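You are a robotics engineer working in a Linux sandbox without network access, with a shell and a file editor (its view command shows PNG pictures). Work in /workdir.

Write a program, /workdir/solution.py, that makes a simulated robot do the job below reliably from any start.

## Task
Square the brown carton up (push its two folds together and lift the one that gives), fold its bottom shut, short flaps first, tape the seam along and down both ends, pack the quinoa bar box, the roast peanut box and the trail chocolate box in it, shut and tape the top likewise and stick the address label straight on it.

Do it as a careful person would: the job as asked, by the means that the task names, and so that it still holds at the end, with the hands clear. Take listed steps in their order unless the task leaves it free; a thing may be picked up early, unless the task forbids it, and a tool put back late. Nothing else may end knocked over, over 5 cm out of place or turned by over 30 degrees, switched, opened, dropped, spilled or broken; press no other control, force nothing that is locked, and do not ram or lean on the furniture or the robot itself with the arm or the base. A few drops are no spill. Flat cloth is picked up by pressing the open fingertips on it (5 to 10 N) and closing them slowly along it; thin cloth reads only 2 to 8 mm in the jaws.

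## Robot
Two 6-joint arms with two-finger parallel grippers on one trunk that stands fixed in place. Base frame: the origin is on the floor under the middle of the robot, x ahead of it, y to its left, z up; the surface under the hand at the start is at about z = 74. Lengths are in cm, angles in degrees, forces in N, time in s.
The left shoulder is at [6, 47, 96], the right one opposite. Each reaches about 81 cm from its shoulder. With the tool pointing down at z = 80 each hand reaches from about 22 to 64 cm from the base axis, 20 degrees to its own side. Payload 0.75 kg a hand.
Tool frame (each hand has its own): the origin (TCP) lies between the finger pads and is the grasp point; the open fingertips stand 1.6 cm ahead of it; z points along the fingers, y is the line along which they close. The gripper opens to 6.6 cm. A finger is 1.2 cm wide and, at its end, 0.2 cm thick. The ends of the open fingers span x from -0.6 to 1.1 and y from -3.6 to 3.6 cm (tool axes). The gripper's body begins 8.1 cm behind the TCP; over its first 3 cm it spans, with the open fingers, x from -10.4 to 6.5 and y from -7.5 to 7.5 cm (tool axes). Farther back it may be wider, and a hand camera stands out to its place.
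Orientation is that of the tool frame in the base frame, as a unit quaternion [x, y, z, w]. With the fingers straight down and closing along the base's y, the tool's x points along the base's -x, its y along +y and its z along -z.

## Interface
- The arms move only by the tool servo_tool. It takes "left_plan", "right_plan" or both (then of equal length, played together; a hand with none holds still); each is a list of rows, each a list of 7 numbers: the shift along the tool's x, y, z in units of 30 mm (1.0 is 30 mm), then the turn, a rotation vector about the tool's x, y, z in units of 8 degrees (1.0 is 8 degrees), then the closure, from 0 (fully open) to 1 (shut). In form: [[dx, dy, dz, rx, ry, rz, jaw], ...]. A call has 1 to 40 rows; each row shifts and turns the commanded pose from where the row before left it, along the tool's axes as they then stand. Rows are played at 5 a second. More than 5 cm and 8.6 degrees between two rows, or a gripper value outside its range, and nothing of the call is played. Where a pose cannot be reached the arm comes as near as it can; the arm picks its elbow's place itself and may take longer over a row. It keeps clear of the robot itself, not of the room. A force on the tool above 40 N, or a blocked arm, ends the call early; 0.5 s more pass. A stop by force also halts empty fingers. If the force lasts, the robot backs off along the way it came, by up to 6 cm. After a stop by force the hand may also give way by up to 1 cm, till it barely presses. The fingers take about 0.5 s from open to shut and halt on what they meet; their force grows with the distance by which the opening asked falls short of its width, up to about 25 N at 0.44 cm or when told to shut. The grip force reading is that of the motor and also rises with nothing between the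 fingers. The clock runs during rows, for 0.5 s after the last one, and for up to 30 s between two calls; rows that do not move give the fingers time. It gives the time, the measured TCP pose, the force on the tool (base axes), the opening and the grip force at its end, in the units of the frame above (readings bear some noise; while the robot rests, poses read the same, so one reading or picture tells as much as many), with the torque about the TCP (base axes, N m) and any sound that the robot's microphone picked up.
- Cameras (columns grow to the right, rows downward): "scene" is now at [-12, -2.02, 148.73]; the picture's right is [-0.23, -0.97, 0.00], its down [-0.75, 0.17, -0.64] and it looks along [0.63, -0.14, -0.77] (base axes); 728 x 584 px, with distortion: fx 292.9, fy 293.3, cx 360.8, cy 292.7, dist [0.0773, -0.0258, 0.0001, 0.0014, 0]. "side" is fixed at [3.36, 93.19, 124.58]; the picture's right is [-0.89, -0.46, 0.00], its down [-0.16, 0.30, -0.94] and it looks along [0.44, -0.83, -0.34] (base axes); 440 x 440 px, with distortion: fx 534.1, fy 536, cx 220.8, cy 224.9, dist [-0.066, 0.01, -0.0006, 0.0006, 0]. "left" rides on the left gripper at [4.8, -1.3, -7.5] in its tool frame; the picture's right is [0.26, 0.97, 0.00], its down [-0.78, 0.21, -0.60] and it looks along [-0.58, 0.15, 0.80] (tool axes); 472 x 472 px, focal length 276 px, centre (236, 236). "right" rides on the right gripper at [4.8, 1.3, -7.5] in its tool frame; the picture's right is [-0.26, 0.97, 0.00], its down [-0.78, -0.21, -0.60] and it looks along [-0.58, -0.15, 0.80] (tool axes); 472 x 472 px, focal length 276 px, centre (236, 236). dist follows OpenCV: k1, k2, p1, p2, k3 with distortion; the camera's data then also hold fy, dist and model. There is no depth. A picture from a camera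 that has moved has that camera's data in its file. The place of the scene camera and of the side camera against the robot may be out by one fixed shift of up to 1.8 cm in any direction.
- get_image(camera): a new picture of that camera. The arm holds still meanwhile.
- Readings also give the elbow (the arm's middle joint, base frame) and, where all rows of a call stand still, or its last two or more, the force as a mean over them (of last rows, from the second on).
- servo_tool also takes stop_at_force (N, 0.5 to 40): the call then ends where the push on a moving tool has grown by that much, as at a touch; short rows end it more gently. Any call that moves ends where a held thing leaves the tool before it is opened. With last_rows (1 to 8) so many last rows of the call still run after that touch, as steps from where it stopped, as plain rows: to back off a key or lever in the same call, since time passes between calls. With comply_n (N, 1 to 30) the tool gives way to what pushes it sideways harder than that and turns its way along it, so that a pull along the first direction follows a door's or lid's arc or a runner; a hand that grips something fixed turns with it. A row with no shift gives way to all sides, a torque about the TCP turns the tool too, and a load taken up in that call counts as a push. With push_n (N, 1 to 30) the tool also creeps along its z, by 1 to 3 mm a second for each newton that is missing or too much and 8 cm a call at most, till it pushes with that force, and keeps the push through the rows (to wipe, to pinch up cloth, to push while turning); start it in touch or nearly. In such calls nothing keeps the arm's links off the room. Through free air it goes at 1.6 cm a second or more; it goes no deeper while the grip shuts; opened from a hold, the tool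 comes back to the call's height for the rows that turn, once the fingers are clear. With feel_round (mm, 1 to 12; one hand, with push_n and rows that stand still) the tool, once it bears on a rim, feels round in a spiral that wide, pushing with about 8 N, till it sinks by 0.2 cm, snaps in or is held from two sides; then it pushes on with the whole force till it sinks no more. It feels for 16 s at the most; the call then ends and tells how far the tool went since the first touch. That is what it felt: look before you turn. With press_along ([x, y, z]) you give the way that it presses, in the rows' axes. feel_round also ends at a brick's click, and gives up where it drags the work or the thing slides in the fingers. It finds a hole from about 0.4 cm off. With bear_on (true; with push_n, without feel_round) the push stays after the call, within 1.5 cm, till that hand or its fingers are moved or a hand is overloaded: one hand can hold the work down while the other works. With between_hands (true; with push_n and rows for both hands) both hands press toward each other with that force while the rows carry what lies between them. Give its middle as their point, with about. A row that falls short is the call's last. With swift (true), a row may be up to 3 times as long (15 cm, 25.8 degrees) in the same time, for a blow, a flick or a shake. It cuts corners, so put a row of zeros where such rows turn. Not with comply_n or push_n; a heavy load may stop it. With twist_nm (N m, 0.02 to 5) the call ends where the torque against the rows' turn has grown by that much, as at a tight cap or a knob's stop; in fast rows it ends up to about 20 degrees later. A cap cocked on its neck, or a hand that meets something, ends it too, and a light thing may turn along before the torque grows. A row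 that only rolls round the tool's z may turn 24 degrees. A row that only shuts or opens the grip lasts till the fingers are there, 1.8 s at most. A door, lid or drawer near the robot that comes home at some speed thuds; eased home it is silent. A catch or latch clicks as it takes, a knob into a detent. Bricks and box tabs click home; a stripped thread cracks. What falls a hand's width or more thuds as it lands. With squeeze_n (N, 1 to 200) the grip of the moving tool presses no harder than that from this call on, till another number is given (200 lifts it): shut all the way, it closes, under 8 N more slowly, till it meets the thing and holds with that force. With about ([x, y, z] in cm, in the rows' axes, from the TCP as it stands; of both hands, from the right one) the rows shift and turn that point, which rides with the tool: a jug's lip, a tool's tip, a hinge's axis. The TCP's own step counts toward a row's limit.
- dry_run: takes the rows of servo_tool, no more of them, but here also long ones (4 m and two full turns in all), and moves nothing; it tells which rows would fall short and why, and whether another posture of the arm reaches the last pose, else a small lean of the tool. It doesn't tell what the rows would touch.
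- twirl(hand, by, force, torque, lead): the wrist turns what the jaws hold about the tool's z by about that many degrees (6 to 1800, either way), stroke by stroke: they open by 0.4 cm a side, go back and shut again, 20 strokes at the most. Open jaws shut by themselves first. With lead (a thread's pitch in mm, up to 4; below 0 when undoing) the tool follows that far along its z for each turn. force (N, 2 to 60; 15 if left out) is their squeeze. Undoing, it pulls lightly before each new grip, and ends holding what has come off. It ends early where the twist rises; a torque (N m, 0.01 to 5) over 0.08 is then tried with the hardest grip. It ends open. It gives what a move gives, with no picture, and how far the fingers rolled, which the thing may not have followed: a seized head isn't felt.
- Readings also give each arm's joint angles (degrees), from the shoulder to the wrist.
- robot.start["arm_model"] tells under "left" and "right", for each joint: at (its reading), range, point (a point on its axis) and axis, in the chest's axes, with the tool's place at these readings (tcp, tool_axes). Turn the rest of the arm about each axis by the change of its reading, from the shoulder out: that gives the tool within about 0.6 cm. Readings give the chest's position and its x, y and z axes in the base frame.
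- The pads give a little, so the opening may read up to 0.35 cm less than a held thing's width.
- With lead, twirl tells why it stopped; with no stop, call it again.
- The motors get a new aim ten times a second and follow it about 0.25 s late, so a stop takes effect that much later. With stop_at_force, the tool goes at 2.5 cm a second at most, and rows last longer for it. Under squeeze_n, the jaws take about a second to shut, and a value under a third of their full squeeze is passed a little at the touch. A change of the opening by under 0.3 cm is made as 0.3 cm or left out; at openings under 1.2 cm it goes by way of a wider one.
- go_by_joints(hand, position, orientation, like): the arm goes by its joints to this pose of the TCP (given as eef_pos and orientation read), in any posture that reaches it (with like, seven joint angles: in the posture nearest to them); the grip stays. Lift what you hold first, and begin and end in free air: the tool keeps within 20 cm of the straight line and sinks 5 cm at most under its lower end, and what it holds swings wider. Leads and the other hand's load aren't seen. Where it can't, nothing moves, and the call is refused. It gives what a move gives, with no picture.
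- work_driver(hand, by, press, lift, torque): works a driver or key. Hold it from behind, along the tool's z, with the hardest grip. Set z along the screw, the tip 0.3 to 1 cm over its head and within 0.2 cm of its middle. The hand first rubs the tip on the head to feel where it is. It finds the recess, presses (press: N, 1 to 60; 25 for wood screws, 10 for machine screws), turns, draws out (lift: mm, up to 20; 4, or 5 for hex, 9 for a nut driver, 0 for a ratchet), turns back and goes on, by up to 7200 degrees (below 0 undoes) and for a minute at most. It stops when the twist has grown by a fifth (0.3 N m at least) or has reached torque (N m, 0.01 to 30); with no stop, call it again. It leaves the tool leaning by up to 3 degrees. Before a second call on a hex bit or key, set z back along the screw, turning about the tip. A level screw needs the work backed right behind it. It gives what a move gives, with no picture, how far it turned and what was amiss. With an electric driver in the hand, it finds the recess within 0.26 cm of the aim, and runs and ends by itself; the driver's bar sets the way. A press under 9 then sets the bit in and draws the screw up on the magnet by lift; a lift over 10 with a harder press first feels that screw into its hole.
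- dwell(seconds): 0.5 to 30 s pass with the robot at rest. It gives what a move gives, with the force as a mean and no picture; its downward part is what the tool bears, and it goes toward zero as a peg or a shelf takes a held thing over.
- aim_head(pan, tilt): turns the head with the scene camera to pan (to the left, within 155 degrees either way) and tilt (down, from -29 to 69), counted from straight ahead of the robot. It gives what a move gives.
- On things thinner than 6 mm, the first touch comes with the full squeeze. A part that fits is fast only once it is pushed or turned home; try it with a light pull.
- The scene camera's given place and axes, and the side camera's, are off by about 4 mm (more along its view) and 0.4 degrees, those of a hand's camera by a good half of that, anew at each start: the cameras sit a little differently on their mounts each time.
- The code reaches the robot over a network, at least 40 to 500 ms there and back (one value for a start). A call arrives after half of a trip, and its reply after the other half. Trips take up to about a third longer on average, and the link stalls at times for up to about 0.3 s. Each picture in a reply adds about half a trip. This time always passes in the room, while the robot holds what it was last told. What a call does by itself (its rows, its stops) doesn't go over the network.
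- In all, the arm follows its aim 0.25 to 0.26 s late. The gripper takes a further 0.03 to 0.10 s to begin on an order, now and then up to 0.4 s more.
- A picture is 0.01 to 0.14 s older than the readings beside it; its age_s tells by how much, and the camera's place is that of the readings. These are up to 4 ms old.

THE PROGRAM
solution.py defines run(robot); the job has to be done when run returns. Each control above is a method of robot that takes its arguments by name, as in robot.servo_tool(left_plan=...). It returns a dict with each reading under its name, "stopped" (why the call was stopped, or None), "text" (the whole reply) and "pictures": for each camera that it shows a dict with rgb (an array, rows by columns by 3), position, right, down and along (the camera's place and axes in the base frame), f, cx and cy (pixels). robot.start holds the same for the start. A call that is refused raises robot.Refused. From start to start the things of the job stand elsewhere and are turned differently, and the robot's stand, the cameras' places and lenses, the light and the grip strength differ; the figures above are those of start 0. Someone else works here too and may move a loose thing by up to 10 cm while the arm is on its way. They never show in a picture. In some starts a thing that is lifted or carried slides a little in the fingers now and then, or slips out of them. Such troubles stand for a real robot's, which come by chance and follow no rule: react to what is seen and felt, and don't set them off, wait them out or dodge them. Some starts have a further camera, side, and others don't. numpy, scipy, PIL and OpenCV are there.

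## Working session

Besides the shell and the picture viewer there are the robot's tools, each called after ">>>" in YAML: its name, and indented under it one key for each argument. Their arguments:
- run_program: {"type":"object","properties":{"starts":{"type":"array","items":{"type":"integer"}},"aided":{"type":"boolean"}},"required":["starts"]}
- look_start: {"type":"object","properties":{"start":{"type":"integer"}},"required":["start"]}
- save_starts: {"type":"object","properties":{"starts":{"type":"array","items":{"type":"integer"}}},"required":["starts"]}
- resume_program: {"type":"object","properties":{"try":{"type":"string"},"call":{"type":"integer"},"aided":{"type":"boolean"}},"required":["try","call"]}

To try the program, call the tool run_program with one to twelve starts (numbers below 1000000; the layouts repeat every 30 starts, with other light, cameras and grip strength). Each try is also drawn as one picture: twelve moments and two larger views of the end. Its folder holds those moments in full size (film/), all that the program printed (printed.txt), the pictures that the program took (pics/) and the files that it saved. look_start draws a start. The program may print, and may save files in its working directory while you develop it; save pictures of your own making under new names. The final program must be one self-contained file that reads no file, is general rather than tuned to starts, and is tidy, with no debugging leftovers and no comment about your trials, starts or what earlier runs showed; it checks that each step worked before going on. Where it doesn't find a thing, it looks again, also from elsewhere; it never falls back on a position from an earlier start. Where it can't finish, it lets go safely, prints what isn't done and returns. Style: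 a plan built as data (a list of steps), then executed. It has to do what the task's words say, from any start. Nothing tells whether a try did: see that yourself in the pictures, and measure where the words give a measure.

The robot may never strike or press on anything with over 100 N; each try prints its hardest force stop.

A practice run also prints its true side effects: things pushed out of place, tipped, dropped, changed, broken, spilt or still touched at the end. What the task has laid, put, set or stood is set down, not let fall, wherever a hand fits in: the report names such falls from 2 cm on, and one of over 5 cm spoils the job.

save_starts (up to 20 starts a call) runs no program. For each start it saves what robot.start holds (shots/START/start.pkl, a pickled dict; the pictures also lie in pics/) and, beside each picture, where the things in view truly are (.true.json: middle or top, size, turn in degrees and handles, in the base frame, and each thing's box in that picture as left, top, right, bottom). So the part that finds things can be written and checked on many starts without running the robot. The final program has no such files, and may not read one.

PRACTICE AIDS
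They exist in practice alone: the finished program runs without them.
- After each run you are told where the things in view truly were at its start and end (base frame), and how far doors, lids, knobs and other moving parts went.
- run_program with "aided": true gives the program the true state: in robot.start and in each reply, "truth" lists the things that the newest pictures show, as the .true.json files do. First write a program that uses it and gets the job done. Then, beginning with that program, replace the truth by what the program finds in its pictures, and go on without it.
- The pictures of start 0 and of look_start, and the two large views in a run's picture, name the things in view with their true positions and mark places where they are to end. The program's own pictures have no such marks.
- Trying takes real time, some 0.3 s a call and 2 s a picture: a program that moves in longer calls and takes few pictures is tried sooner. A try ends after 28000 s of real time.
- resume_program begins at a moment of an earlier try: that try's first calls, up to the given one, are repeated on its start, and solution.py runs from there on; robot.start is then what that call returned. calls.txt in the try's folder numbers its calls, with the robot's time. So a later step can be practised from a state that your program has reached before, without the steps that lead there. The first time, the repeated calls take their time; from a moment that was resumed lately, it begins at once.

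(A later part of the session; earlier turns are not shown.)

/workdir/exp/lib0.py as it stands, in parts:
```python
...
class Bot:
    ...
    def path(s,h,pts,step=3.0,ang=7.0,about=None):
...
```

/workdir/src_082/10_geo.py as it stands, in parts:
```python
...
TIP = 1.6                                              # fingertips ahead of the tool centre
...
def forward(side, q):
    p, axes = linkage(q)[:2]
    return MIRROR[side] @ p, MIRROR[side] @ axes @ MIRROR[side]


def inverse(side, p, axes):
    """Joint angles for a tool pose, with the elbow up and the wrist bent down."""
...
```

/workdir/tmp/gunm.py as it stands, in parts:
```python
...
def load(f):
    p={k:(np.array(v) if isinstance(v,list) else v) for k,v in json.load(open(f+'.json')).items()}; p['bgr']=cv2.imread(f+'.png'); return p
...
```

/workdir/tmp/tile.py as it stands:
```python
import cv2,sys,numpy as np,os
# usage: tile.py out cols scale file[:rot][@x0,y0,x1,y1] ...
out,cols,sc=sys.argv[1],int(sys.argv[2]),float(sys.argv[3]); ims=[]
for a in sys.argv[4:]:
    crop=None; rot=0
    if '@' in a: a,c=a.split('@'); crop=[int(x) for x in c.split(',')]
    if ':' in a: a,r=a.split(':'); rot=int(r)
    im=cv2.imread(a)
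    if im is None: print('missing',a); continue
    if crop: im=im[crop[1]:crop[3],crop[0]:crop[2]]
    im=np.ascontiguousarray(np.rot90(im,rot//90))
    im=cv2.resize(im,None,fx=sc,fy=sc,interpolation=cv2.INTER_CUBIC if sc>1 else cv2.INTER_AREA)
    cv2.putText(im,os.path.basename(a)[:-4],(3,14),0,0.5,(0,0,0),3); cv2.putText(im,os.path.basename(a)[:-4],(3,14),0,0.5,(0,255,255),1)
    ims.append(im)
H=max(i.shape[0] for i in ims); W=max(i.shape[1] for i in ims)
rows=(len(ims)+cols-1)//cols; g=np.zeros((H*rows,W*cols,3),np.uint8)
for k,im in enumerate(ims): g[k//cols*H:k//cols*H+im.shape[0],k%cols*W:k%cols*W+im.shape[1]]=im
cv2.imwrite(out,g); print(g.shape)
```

View /workdir/runs/083_start13/film.png

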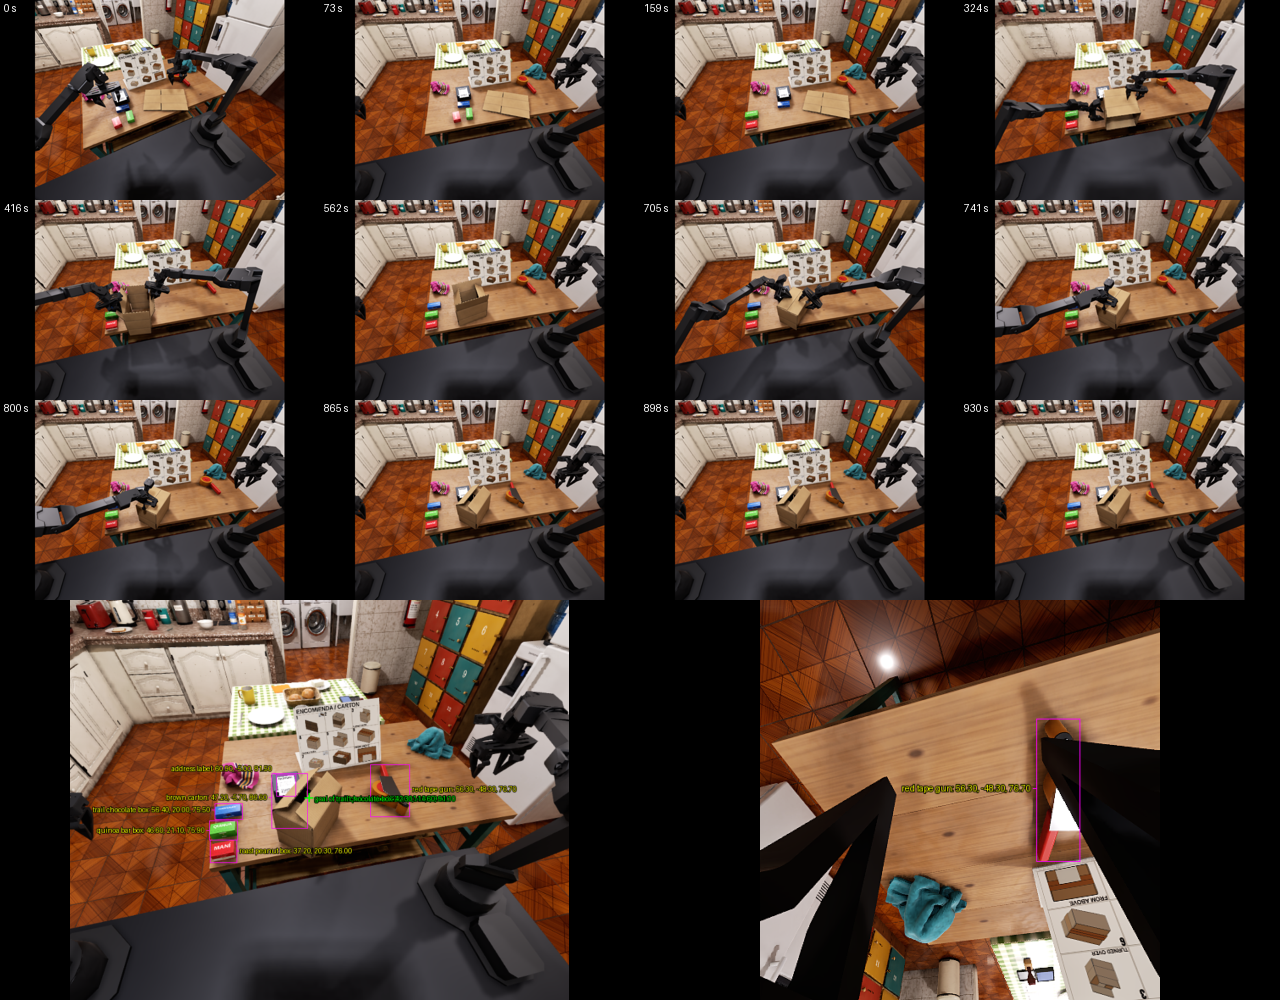

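```bash
cd /workdir && R=runs/083_start13; python3 tmp/tile.py tmp/a.png 3 1.6 $R/251s.png@200,90,560,360 $R/259strouble.png@200,90,560,360 $R/267s.png@200,90,560,360 $R/282s.png@200,90,560,360 $R/284strouble.png@200,90,560,360 $R/288strouble.png@200,90,560,360; python3 - <<'E'
import pickle,numpy as np
L=pickle.load(open('runs/083_start13/log.pkl','rb'))
for e in L['log']:
    if 250<=e['n']<=293:
        r=e['r']; print(e['n'],e['k'],r['time_s'],r['right_eef_pos'],r['right_force'],r['right_opening'],r['right_finger_force'],r.get('heard'),(r['stopped'] or '')[:60])
E
sed -n 250,295p runs/083_start13/calls.txt | cut -c1-150
```

```text
(864, 1728, 3)
252 servo_tool 750.2 [60.11, -67.81, 104.56] [-2.5, 2.1, -0.5] 6.59 0.0 None 
253 servo_tool 752.7 [63.67, -70.43, 104.44] [-3.5, 2.2, 0.3] 6.59 0.0 None 
255 servo_tool 756.4 [58.69, -67.6, 80.7] [-1.3, 0.9, 1.4] 6.59 0.1 None 
256 servo_tool 758.9 [63.88, -67.93, 75.93] [-2.7, 1.0, 1.4] 6.59 0.0 None 
257 servo_tool 760.6 [63.93, -67.88, 75.94] [-4.7, 3.3, 2.8] 2.18 32.9 None 
258 servo_tool 764.0 [64.19, -69.28, 87.14] [-0.2, 0.5, -0.1] 0.0 25.7 None stopped in row 10 (right hand): the held thing left the tool
260 servo_tool 766.8 [64.19, -69.28, 87.14] [0.2, -1.2, 1.0] 0.0 26.3 None 
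261 servo_tool 769.1 [64.19, -69.28, 87.14] [-0.4, -1.3, 0.5] 0.0 25.9 None 
262 servo_tool 774.8 [64.19, -69.28, 87.14] [-0.3, -0.6, -0.5] 0.0 25.6 None 
263 servo_tool 777.2 [59.87, -69.05, 91.51] [3.0, -1.7, -2.0] 1.99 0.2 None 
264 servo_tool 786.1 [30.71, -62.23, 104.04] [1.8, -1.8, 1.3] 6.59 0.1 None 
265 servo_tool 787.5 [30.68, -62.22, 104.04] [2.7, -2.9, 0.2] 6.59 0.1 None 
268 servo_tool 796.4 [30.68, -62.22, 104.04] [2.9, -1.9, 0.1] 6.59 0.1 None 
269 servo_tool 799.4 [30.67, -62.22, 104.04] [3.0, -0.9, -0.2] 6.59 0.0 None 
272 servo_tool 810.2 [59.02, -71.28, 103.98] [-2.6, 1.4, -0.6] 6.59 0.1 None 
273 servo_tool 812.3 [61.67, -74.21, 103.81] [-3.2, 2.1, 0.3] 6.59 0.1 None 
275 servo_tool 815.7 [57.13, -71.12, 80.97] [0.3, -0.4, 1.5] 6.59 0.1 None 
276 servo_tool 818.2 [61.82, -71.09, 75.82] [-3.3, 1.2, 3.9] 6.59 0.1 None 
277 servo_tool 819.4 [62.01, -71.05, 75.8] [-3.6, 0.8, 3.6] 2.18 33.1 None 
278 servo_tool 824.7 [61.36, -74.2, 101.3] [4.5, -3.3, -5.3] 2.18 32.6 None 
279 servo_tool 833.6 [66.05, -32.13, 109.98] [-7.3, 0.3, -6.9] 2.18 32.7 None 
280 servo_tool 835.9 [63.33, -26.75, 110.29] [2.4, 0.5, -4.3] 2.18 33.5 None 
281 servo_tool 837.0 [63.33, -26.75, 110.29] [-4.1, -0.2, -6.5] 2.18 33.5 None 
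283 servo_tool 839.5 [64.62, -26.87, 102.11] [-8.0, -0.5, -5.6] 2.18 32.3 None stopped in row 4 (right hand): the force on the tool passed 
285 servo_tool 842.4 [64.61, -26.85, 102.21] [-7.8, -0.9, -4.9] 2.18 33.1 None 
286 servo_tool 844.7 [64.61, -26.84, 102.21] [-6.9, -1.7, -5.9] 2.18 33.2 None 
287 servo_tool 850.5 [64.61, -26.83, 102.21] [-6.3, 0.0, -5.9] 2.18 32.8 None 
289 servo_tool 852.2 [64.61, -26.83, 102.21] [-6.5, -0.6, -5.2] 2.18 32.9 None 
290 servo_tool 854.3 [64.61, -26.83, 102.2] [-6.5, -1.2, -4.3] 2.18 33.2 None 
291 servo_tool 856.6 [64.61, -26.83, 102.2] [-7.0, -0.5, -4.4] 2.18 33.6 None 
292 servo_tool 859.7 [64.04, -31.58, 105.95] [8.0, 1.0, -3.4] 2.18 13.7 None 
293 servo_tool 865.0 [30.19, -61.98, 104.58] [3.8, -1.8, 0.2] 6.59 0.1 thud 
250 739.6 s get_image
251 740.7 s get_image
252 750.2 s servo_tool
253 752.7 s servo_tool
254 753.1 s get_image
255 756.4 s servo_tool
256 758.9 s servo_tool
257 760.6 s servo_tool
258 764.0 s servo_tool
259 764.3 s get_image
260 766.8 s servo_tool
261 769.1 s servo_tool
262 774.8 s servo_tool
263 777.2 s servo_tool
264 786.1 s servo_tool
265 787.5 s servo_tool
266 787.8 s get_image
267 790.3 s get_image
268 796.4 s servo_tool
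269 799.4 s servo_tool
270 799.8 s get_image
271 800.8 s get_image
272 810.2 s servo_tool
273 812.3 s servo_tool
274 812.7 s get_image
275 815.7 s servo_tool
276 818.2 s servo_tool
277 819.4 s servo_tool
278 824.7 s servo_tool
279 833.6 s servo_tool
280 835.9 s servo_tool
281 837.0 s servo_tool
282 837.3 s get_image
283 839.5 s servo_tool
284 839.9 s get_image
285 842.4 s servo_tool
286 844.7 s servo_tool
287 850.5 s servo_tool
288 850.9 s get_image
289 852.2 s servo_tool
290 854.3 s servo_tool
291 856.6 s servo_tool
292 859.7 s servo_tool
293 865.0 s servo_tool
294 865.3 s get_image
295 867.5 s get_image
```

View /workdir/tmp/a.png

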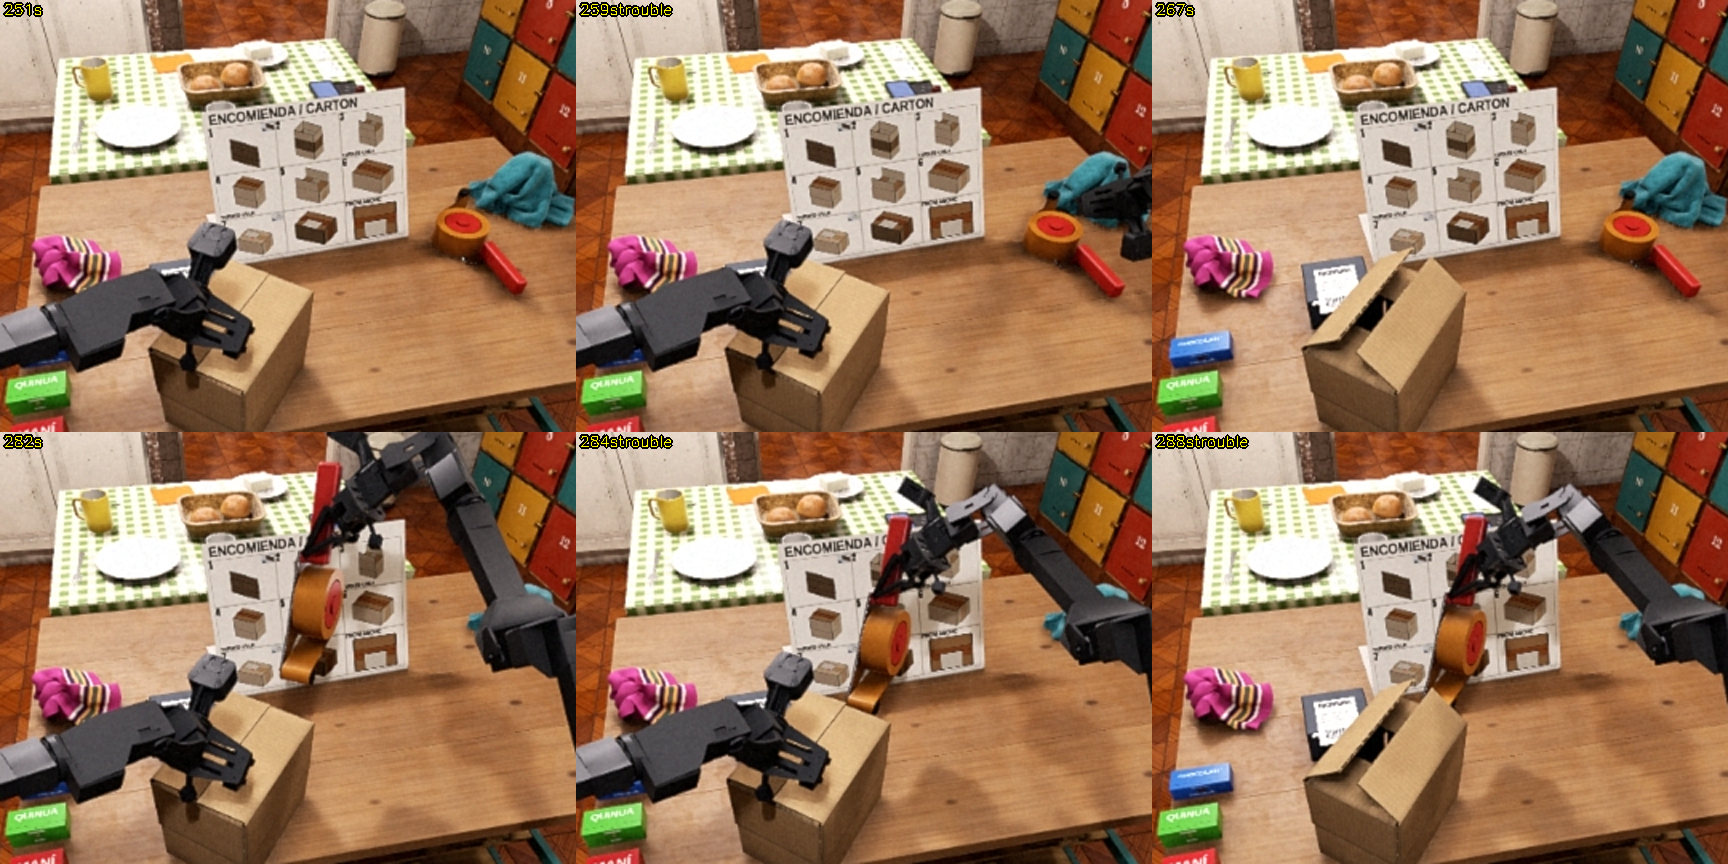

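```bash
cd /workdir && cat tmp/lib.py; python3 - <<'E'
import pickle,numpy as np,sys
sys.path.insert(0,'tmp')
from lib import *
L=pickle.load(open('runs/083_start13/log.pkl','rb'))
for e in L['log']:
    if 278<=e['n']<=293:
        r=e['r']; g=e['goal']['right']; print(e['n'],r['right_joint angles'],r['right_force'],inverse('right',g[0],g[1]).round(), r['right_elbow'])
print([e['r']['text'] for e in L['log'] if e['n']==283])
E
cat tmp/fmax.py
```

```text
import pickle,glob,sys,os,numpy as np,cv2
np.set_printoptions(precision=1,suppress=True,linewidth=200)
exec(''.join(open(f).read() for f in sorted(glob.glob('/workdir/src/[0-8]*.py'))))
def load(run): return pickle.load(open(f'/workdir/runs/{run}/log.pkl','rb'))
def view(run,v):
    w=View.__new__(View); w.rgb=cv2.imread(f'/workdir/runs/{run}/'+v['name'])[:,:,::-1].copy(); w.arm=None
    w.matrix,w.dist,w.origin,w.axes=v['matrix'],v['dist'],v['origin'],v['axes']; w.meta=v; return w
def named(run,name): return view(run,next(v for v in load(run)['views'] if v['name'].startswith(name)))
import json
STARTS=sorted(int(s) for s in os.listdir('/workdir/shots'))
def shot(s,cam='scene'):
    r=pickle.load(open(f'/workdir/shots/{s}/start.pkl','rb')); T={t['name']:t for f in glob.glob(f'/workdir/shots/{s}/pics/*.true.json') for t in json.load(open(f))['things']}
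    return View(r['pictures'][cam]),T
def blk(t): return Block(vec(*t['centre']),t['yaw'],vec(*t['size']))
def sheet(ims,cols,out='/workdir/tmp/t.png'):
    ims=list(ims); ims+=[0*ims[0]]*(-len(ims)%cols); cv2.imwrite(out,np.vstack([np.hstack(ims[k:k+cols]) for k in range(0,len(ims),cols)])[:,:,::-1])
def crop(w,p,hw,hh,s,pts=(),text=''):
    c=w.project(p).round(); M=np.array([[s,0,-(c[0]-hw)*s],[0,s,-(c[1]-hh)*s]],float); im=cv2.warpAffine(w.rgb,M,(int(2*hw*s),int(2*hh*s)),flags=cv2.INTER_CUBIC)
    for q in (w.project(pts) if len(pts) else ()): cv2.circle(im,tuple((M@np.r_[q,1]).round().astype(int).tolist()),1,(0,255,255),-1)
    cv2.putText(im,str(text),(2,12),0,0.45,(0,0,0),3); cv2.putText(im,str(text),(2,12),0,0.45,(255,255,0),1); return im
278 [-31.9, 23.3, 0.0, 83.4, 44.0, 26.5, 110.5] [4.5, -3.3, -5.3] [-34.  21.  83.  47.  27. 110.] [20.71, -56.2, 121.21]
279 [1.9, 40.4, 0.0, 33.9, 41.3, 79.1, -8.6] [-7.3, 0.3, -6.9] [  1.  39.  37.  44.  80. -10.] [29.89, -46.21, 115.0]
280 [7.0, 44.9, 0.0, 23.5, 40.9, 88.4, -25.5] [2.4, 0.5, -4.3] [  6.  42.  30.  44.  88. -28.] [31.22, -43.91, 112.99]
281 [7.0, 44.9, 0.0, 23.5, 40.9, 88.3, -25.6] [-4.1, -0.2, -6.5] [  6.  42.  30.  44.  88. -28.] [31.21, -43.9, 113.1]
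283 [6.2, 43.8, 0.0, 42.3, 44.8, 77.0, -32.9] [-8.0, -0.5, -5.6] [  5.  32.  64.  53.  66. -47.] [30.91, -44.29, 113.49]
285 [6.2, 43.8, 0.0, 42.1, 44.7, 77.1, -32.8] [-7.8, -0.9, -4.9] [  5.  43.  42.  47.  78. -34.] [30.91, -44.29, 113.49]
286 [6.2, 43.8, 0.0, 42.1, 44.7, 77.1, -32.8] [-6.9, -1.7, -5.9] [  5.  43.  42.  47.  78. -34.] [30.91, -44.29, 113.49]
287 [6.2, 43.8, 0.0, 42.1, 44.7, 77.1, -32.8] [-6.3, 0.0, -5.9] [  5.  43.  42.  47.  78. -34.] [30.91, -44.29, 113.49]
289 [6.2, 43.8, 0.0, 42.1, 44.7, 77.1, -32.8] [-6.5, -0.6, -5.2] [  5.  43.  42.  47.  79. -34.] [30.91, -44.29, 113.49]
290 [6.2, 43.8, 0.0, 42.1, 44.7, 77.1, -32.8] [-6.5, -1.2, -4.3] [  5.  43.  42.  47.  79. -34.] [30.91, -44.29, 113.49]
291 [6.2, 43.8, 0.0, 42.1, 44.7, 77.1, -32.8] [-7.0, -0.5, -4.4] [  5.  43.  42.  47.  79. -34.] [30.91, -44.29, 113.49]
292 [1.3, 43.0, 0.0, 36.2, 44.9, 85.7, -30.6] [8.0, 1.0, -3.4] [  0.  41.  37.  47.  87. -32.] [30.78, -46.4, 113.89]
293 [-31.1, -15.1, 0.0, 108.8, -1.0, 84.7, -31.6] [3.8, -1.8, 0.2] [-32. -14. 109.  -0.  85. -32.] [4.19, -45.91, 126.5]
["time_s: 839.5\nleft_eef_pos: [38.8, -7.69, 93.3]\nleft_orientation: [0.336, 0.893, -0.079, 0.288]\nleft_force: [-1.9, 4.5, 5.4]\nleft_torque: [-0.07, 0.03, -0.02]\nleft_opening: 6.59\nleft_finger_force: 0.0\nleft_joint angles: [63.9, 40.3, 0.0, 59.9, -20.4, 50.2, 31.7]\nleft_elbow: [16.6, 25.51, 115.0]\nright_eef_pos: [64.62, -26.87, 102.11]\nright_orientation: [-0.276, 0.872, 0.338, 0.221]\nright_force: [-8.0, -0.5, -5.6]\nright_torque: [0.06, -0.13, -0.04]\nright_opening: 2.18\nright_finger_force: 32.3\nright_joint angles: [6.2, 43.8, 0.0, 42.3, 44.8, 77.0, -32.9]\nright_elbow: [30.91, -44.29, 113.49]\nright joints allow a turn about the tool's z of: [200.0, -140.0]\nchest position: [0.01, 0.0, 95.99]\nchest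 axes: [[1.0, 0.0, 0.0001], [0.0, 1.0, -0.0001], [-0.0001, 0.0001, 1.0]]\nhead pan, tilt: [-12.0, 47.1]\nstops so far: 1, the hardest at 44 N\nstopped in row 4 (right hand): the force on the tool passed its limit at 44 N (the readings are from after the stop); the commanded pose is now the measured one"]
import pickle,numpy as np,sys
np.set_printoptions(precision=1,suppress=True,linewidth=200)
for run in sys.argv[2:]:
    D=pickle.load(open(f'runs/{run}/log.pkl','rb')); o=[]
    for e in D['log']:
        for h in ('left','right'):
            F=np.linalg.norm(e['r'][h+'_force'])
            if F>float(sys.argv[1]): o.append('%d%s:%.0f/%.0f'%(e['n'],h[0],F,np.linalg.norm(e['goal'][h][3])))
    print(run,' '.join(o))
```

```bash
cd /workdir; python3 - <<'E'
import pickle,numpy as np,sys,glob,os
sys.path.insert(0,'tmp')
from lib import *
rows=[]
for f in sorted(glob.glob('runs/*/log.pkl')):
    try: L=pickle.load(open(f,'rb'))
    except Exception as e: continue
    if not isinstance(L,dict) or 'log' not in L: continue
    run=f.split('/')[1]; prev=None
    for e in L['log']:
        if 'r' not in e: continue
        r=e['r']
        if r.get('stopped'):
            h='left' if 'left hand' in r['stopped'] else 'right'
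            print(run,e['n'],h,r['stopped'][:95],'| z',prev and prev[h+'_eef_pos'][2],r[h+'_eef_pos'][2],'q3',prev and prev[h+'_joint angles'][3],r[h+'_joint angles'][3],'dt',prev and round(r['time_s']-prev['time_s'],1))
        for h in('left','right'):
            rows.append((r[h+'_joint angles'][3],np.linalg.norm(r[h+'_force']),run,e['n'],h))
        prev=r
rows.sort()
print([ (a,round(b),c[:3],d,h[0]) for a,b,c,d,h in rows[:70]])
E
```

```text
023_start3 114 right stopped in row 14 (right hand): the arm was blocked; the commanded pose is now the measured one | z 84.0 90.27 q3 119.2 106.6 dt 3.4
032_start3 191 left stopped in row 18 (left hand): the arm was blocked (hand on something outside); the commanded p | z 97.08 93.87 q3 60.0 40.6 dt 4.1
033_start3 183 left stopped in row 8 (left hand): the held thing left the tool; the commanded pose is now the measu | z 91.13 90.42 q3 59.3 63.9 dt 2.6
041_start3 165 left stopped in row 15 (left hand): the arm was blocked; the commanded pose is now the measured one | z 92.34 97.02 q3 54.3 49.6 dt 3.7
042_start3 169 left stopped in row 24 (left hand): the arm was blocked (hand on something outside); the commanded p | z 96.78 95.3 q3 49.5 48.9 dt 5.3
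044_start3 200 left stopped in row 2 (left hand): the arm was blocked; the commanded pose is now the measured one | z 90.85 90.98 q3 56.5 56.3 dt 1.4
045_start3 171 left stopped in row 2 (left hand): the arm was blocked; the commanded pose is now the measured one | z 90.21 90.25 q3 57.3 57.2 dt 1.3
052_start3 376 left stopped in row 17 (left hand): the arm was blocked (arm near the other arm); the commanded pose | z 88.21 89.48 q3 98.7 61.6 dt 3.9
062_start0 124 right stopped in row 3 (right hand): the arm was blocked; the commanded pose is now the measured one | z 85.15 86.64 q3 128.8 127.7 dt 1.7
064_start0 246 right stopped in row 27 (right hand): the held thing left the tool; the commanded pose is now the mea | z 106.7 112.25 q3 114.1 93.1 dt 6.5
069_start0 100 left stopped in row 12 (left hand): the force on the tool passed its limit at 40 N (the readings are | z 76.96 75.08 q3 91.1 86.9 dt 2.9
069_start0 269 left stopped in row 16 (left hand): the force on the tool passed its limit at 44 N (the readings are | z 100.34 93.97 q3 33.2 45.9 dt 3.6
071_start0 350 left stopped in row 4 (left hand): the held thing left the tool; the commanded pose is now the measu | z 77.61 81.31 q3 97.2 98.4 dt 2.4
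073_start3 262 left stopped in row 14 (left hand): the force on the tool passed its limit at 41 N (the readings are | z 99.43 93.51 q3 46.1 55.9 dt 4.1
073_start3 474 right stopped in row 2 (right hand): the arm was blocked (hand on something outside); the commanded p | z 88.88 88.62 q3 106.4 105.2 dt 1.2
073_start3 489 right stopped in row 2 (right hand): the arm was blocked (hand on something outside); the commanded p | z 89.09 88.37 q3 106.4 105.7 dt 1.3
073_start3 512 right stopped in row 2 (right hand): the arm was blocked (hand on something outside); the commanded p | z 89.06 88.64 q3 105.3 104.5 dt 1.2
073_start3 535 right stopped in row 2 (right hand): the arm was blocked (hand on something outside); the commanded p | z 88.93 88.58 q3 105.9 104.8 dt 1.2
076_start1 141 right stopped in row 1 (right hand): the force on the tool passed its limit at 41 N (the readings are | z 93.74 93.56 q3 106.1 104.8 dt 1.1
080_start6 42 left stopped in row 4 (left hand): the held thing left the tool; the commanded pose is now the measu | z 81.43 89.15 q3 55.3 52.6 dt 2.0
080_start6 117 left stopped in row 11 (left hand): the force on the tool passed its limit at 40 N (the readings are | z 78.11 76.48 q3 90.3 87.5 dt 2.9
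080_start6 127 left stopped in row 11 (left hand): the force on the tool passed its limit at 42 N (the readings are | z 77.88 76.49 q3 89.4 86.8 dt 3.1
080_start6 137 left stopped in row 11 (left hand): the force on the tool passed its limit at 40 N (the readings are | z 77.88 76.71 q3 88.7 86.7 dt 2.9
080_start6 147 left stopped in row 10 (left hand): the force on the tool passed its limit at 40 N (the readings are | z 77.56 76.49 q3 89.7 87.7 dt 2.7
081_start6 619 left stopped in row 1 (left hand): the held thing left the tool; the commanded pose is now the measu | z 81.82 81.91 q3 117.2 117.3 dt 1.7
083_start13 258 right stopped in row 10 (right hand): the held thing left the tool; the commanded pose is now the mea | z 75.94 87.14 q3 79.0 82.3 dt 3.4
083_start13 283 right stopped in row 4 (right hand): the force on the tool passed its limit at 44 N (the readings are | z 110.29 102.11 q3 23.5 42.3 dt 2.5
[(13.5, 2, '083', 1, 'l'), (20.4, 5, '070', 314, 'r'), (20.4, 6, '070', 344, 'r'), (20.4, 6, '070', 313, 'r'), (20.4, 6, '070', 331, 'r'), (20.4, 6, '070', 339, 'r'), (20.4, 6, '070', 346, 'r'), (20.4, 6, '070', 340, 'r'), (20.4, 6, '070', 327, 'r'), (20.4, 6, '070', 320, 'r'), (20.4, 6, '070', 318, 'r'), (20.4, 6, '070', 326, 'r'), (20.4, 6, '070', 333, 'r'), (20.6, 6, '070', 306, 'r'), (23.5, 5, '083', 280, 'r'), (23.5, 8, '083', 281, 'r'), (28.7, 9, '073', 459, 'r'), (29.3, 8, '051', 273, 'r'), (30.4, 7, '069', 235, 'l'), (30.5, 9, '069', 237, 'l'), (30.7, 8, '069', 238, 'l'), (31.0, 11, '058', 199, 'l'), (31.1, 3, '083', 244, 'l'), (31.2, 13, '058', 197, 'l'), (31.5, 16, '083', 243, 'l'), (31.6, 16, '083', 241, 'l'), (32.1, 3, '066', 537, 'l'), (32.2, 2, '070', 220, 'l'), (32.5, 12, '083', 240, 'l'), (32.6, 10, '069', 264, 'l'), (32.7, 12, '069', 261, 'l'), (32.8,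 13, '069', 263, 'l'), (33.2, 4, '069', 268, 'l'), (33.3, 7, '073', 134, 'r'), (33.4, 2, '058', 168, 'l'), (33.5, 7, '058', 139, 'l'), (33.7, 9, '082', 129, 'r'), (33.7, 9, '058', 200, 'l'), (33.8, 2, '069', 234, 'l'), (33.8, 2, '069', 232, 'l'), (33.8, 2, '069', 233, 'l'), (33.8, 2, '069', 231, 'l'), (33.8, 2, '069', 230, 'l'), (33.8, 2, '069', 229, 'l'), (33.8, 6, '083', 239, 'l'), (33.9, 10, '083', 279, 'r'), (34.1, 8, '083', 238, 'l'), (34.2, 5, '069', 212, 'l'), (34.3, 7, '058', 195, 'l'), (34.3, 7, '058', 196, 'l'), (34.8, 9, '058', 193, 'l'), (34.9, 2, '040', 158, 'l'), (34.9, 9, '058', 194, 'l'), (35.1, 8, '034', 161, 'l'), (35.1, 11, '034', 159, 'l'), (35.8, 11, '058', 192, 'l'), (36.0, 1, '052', 343, 'l'), (36.0, 10, '058', 186, 'l'), (36.0, 11, '058', 184, 'l'), (36.1, 3, '064', 232, 'l'), (36.1, 9, '058', 187, 'l'), (36.2, 9, '083', 292, 'r'), (36.3, 3, '075', 122, 'r'), (36.3, 9, '083', 237, 'l'), (36.4, 5, '081', 312, 'l'), (36.5, 3, '080', 75, 'l'), (36.5, 12, '058', 218, 'r'), (36.6, 3, '081', 383, 'l'), (36.8, 12, '058', 53, 'l'), (37.0, 2, '058', 235, 'l')]
```

```bash
cd /workdir && R=runs/083_start13; python3 tmp/tile.py tmp/a.png 4 2.2 $R/168shold.png@230,180,430,360 $R/172s.png@230,180,430,360 $R/184shold.png@230,180,430,360 $R/188s.png@230,180,430,360 $R/207shold.png@230,180,430,360 $R/211s.png@230,180,430,360 $R/242shold.png@230,180,430,360 $R/295s.png@380,180,580,360; python3 - <<'E'
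import pickle,numpy as np,sys
sys.path.insert(0,'tmp')
from lib import *
L=pickle.load(open('runs/083_start13/log.pkl','rb'))
Z0={a['side']:a['zero'] for a in L['snaps']['5']['arms']}; print(Z0)
for e in L['log']:
    if 157<=e['n']<=186:
        r=e['r']; o=[e['n']]
        for h in('left','right'):
            p,A=forward(h,np.delete(r[h+'_joint angles'],2)+Z0[h]); g=e['goal'][h]
            o+=[h[0],p+A[:,2]*TIP,'lag',g[0]+g[1][:,2]*TIP-p-A[:,2]*TIP,'F',np.round(r[h+'_force']),'push',g[3]]
        print(*o)
E
grep -h -- "-90.0)" runs/0[6-8]*/notes.txt | awk '{print $4}' | sort | uniq -c
```

```text
(792, 1760, 3)
{'left': array([ 0.2, -0.5, -0.2,  1.9, -1.7, -0.4]), 'right': array([-1.4, -0.3,  0.1,  1.9,  1.5, -1.2])}
157 l [44.6  5.4 97.2] lag [-0.2  0.4  0.3] F [1. 0. 2.] push [0. 0. 0.] r [ 44.9 -23.1  97.4] lag [-0.1 -0.1  0.1] F [0. 1. 2.] push [0. 0. 0.]
158 l [44.4  3.  94.6] lag [ 0.  -0.2 -0.1] F [-2.  3.  1.] push [0. 0. 0.] r [ 44.9 -20.3  97.7] lag [-0.1  0.1 -0.2] F [-3. -0.  0.] push [0. 0. 0.]
159 l [44.2  2.7 94.6] lag [ 0.2  0.1 -0.1] F [-3.  4. -0.] push [ 0.1 -3.6  0. ] r [ 44.7 -19.1  97.5] lag [ 0.1 -0.  -0. ] F [ 1. -1. -2.] push [-0.1  3.6 -1.7]
160 l [44.3  2.7 94.6] lag [ 0.1  0.1 -0.1] F [-5.  5.  0.] push [ 0.1 -3.4  0. ] r [ 44.8 -18.4  97.2] lag [-0.   0.4  0.1] F [ 1. -4. -2.] push [-0.1  3.4 -2.3]
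161 l [44.6  3.1 94.6] lag [-0.2 -0.3 -0.1] F [-3.  5.  2.] push [ 0.1 -3.2  0. ] r [ 44.8 -17.4  96.8] lag [-0.1  0.4  0.1] F [ 1. -4. -2.] push [-0.1  3.2 -2.8]
162 l [44.6  3.1 94.6] lag [-0.2 -0.3 -0.1] F [-3.  4.  0.] push [ 0.  -2.8  0. ] r [ 44.8 -16.5  96.3] lag [-0.   0.1 -0.1] F [-2. -5.  2.] push [-0.1  2.9 -3.3]
163 l [44.7  3.1 94.6] lag [-0.3 -0.2 -0.1] F [1. 3. 1.] push [ 0.  -2.4  0. ] r [ 44.8 -15.7  95.7] lag [-0.1 -0.2 -0.2] F [-2. -3.  6.] push [-0.   2.6 -3.8]
164 l [44.6  3.  94.6] lag [-0.2 -0.2 -0.1] F [2. 3. 1.] push [ 0.  -1.8  0. ] r [ 44.7 -15.4  94.8] lag [ 0.1 -0.1 -0.1] F [-2. -2.  7.] push [-0.   2.1 -4.3]
165 l [44.4  3.  94.5] lag [-0.  -0.2  0. ] F [-1.  5.  1.] push [ 0.  -1.3  0. ] r [ 44.5 -15.   93.8] lag [ 0.2 -0.2 -0. ] F [-1. -2.  6.] push [-0.   1.5 -4.6]
166 l [44.   2.6 94.4] lag [0.4 0.2 0.1] F [1. 2. 1.] push [ 0.  -0.6  0. ] r [ 44.6 -15.2  93. ] lag [ 0.2 -0.   0.1] F [-2. -2.  6.] push [-0.   0.8 -4.8]
167 l [44.1  2.6 94.4] lag [0.3 0.2 0.1] F [0. 2. 0.] push [ 0. -0.  0.] r [ 44.5 -15.2  92.3] lag [ 0.2 -0.1 -0. ] F [-2. -1.  4.] push [-0.   0.  -4.9]
169 l [44.1  2.6 94.4] lag [0.3 0.2 0.1] F [-0.  1. -1.] push [ 0. -0.  0.] r [ 44.5 -15.3  92.1] lag [0.2 0.  0.1] F [-2. -0.  6.] push [-0.   0.  -4.9]
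170 l [44.3  4.9 94.3] lag [ 0.  -0.1  0.2] F [ 4. -2. -2.] push [0. 0. 0.] r [ 44.5 -17.1  97. ] lag [0.3 0.  0. ] F [ 1.  0. -2.] push [0. 0. 0.]
171 l [ 30.1  44.1 102.7] lag [-0.1 -0.1 -0.3] F [ 4. -0.  1.] push [0. 0. 0.] r [ 30.1 -62.1 102.2] lag [-0.1  0.1  0.2] F [-2.  2. -2.] push [0. 0. 0.]
173 l [44.4  6.1 97.4] lag [-0.  -0.   0.1] F [ 0. -0.  1.] push [0. 0. 0.] r [ 45.2 -22.7  97.3] lag [ 0.1 -0.1  0.2] F [0. 0. 1.] push [0. 0. 0.]
174 l [44.5  3.2 97.7] lag [-0.1 -0.1 -0.2] F [-3.  3.  1.] push [0. 0. 0.] r [ 45.2 -20.   90.8] lag [-0.   0.2 -0.1] F [-3. -0.  1.] push [0. 0. 0.]
175 l [44.3  1.9 97.4] lag [0.1 0.1 0.1] F [-3.  5.  1.] push [ 0.1 -3.6 -1.7] r [ 45.3 -19.8  90.9] lag [-0.1 -0.1 -0.2] F [-2. -2.  2.] push [-0.1  3.6  0. ]
176 l [44.7  1.  97.3] lag [-0.2 -0.1 -0.1] F [-4.  6.  1.] push [ 0.1 -3.4 -2.3] r [ 45.3 -19.8  90.9] lag [-0.1 -0.1 -0.2] F [-2. -3.  3.] push [-0.1  3.4  0. ]
177 l [44.7  0.2 97. ] lag [-0.2 -0.2 -0.1] F [-3.  7.  3.] push [ 0.1 -3.2 -2.8] r [ 45.3 -19.9  90.8] lag [-0.1  0.  -0.1] F [-0. -3.  2.] push [-0.1  3.2  0. ]
178 l [44.7 -0.5 96.4] lag [-0.2 -0.2 -0.2] F [-4.  8.  5.] push [ 0.1 -2.9 -3.3] r [ 45.4 -20.   90.6] lag [-0.2  0.1  0.1] F [-1. -2.  2.] push [-0.1  2.8  0. ]
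179 l [44.8 -1.2 96. ] lag [-0.2  0.  -0.6] F [-3.  8.  8.] push [ 0.1 -2.6 -3.8] r [ 45.5 -20.2  90.6] lag [-0.3  0.3  0.1] F [ 3. -2.  2.] push [-0.1  2.4  0. ]
180 l [44.7 -1.7 95.1] lag [-0.1  0.1 -0.5] F [-5.  8.  9.] push [ 0.1 -2.1 -4.3] r [ 45.4 -20.2  90.5] lag [-0.2  0.3  0.2] F [ 2. -2.  1.] push [-0.1  1.8  0. ]
181 l [44.9 -1.7 94.8] lag [-0.3 -0.1 -1. ] F [-6.  7. 13.] push [ 0.1 -1.5 -4.6] r [ 45.4 -20.1  90.4] lag [-0.2  0.3  0.3] F [ 4. -2.  0.] push [-0.   1.3  0. ]
182 l [45.2 -1.8 94.5] lag [-0.6 -0.1 -1.5] F [-8.  9. 18.] push [ 0.  -0.8 -4.8] r [ 45.3 -20.2  90.4] lag [-0.1  0.3  0.3] F [ 2. -2. -1.] push [-0.   0.6  0. ]
183 l [45.2 -1.9 94.3] lag [-0.6  0.  -2. ] F [-8. 10. 24.] push [ 0.  -0.  -4.9] r [ 45.3 -20.1  90.4] lag [-0.1  0.2  0.3] F [ 2. -3. -2.] push [-0.  0.  0.]
185 l [45.2 -1.9 94.2] lag [-0.6  0.  -1.9] F [-3.  5. 22.] push [ 0.  -0.  -4.9] r [ 45.3 -20.1  90.4] lag [-0.1  0.2  0.3] F [ 1. -3. -1.] push [-0.  0.  0.]
186 l [44.4 -0.  97.1] lag [ 0.1  0.1 -0.1] F [ 5. -4. -2.] push [0. 0. 0.] r [ 45.1 -22.   90.6] lag [0.1 0.2 0.1] F [ 4.  1. -3.] push [0. 0. 0.]
     13 -12.5,
     40 -25.0,
```

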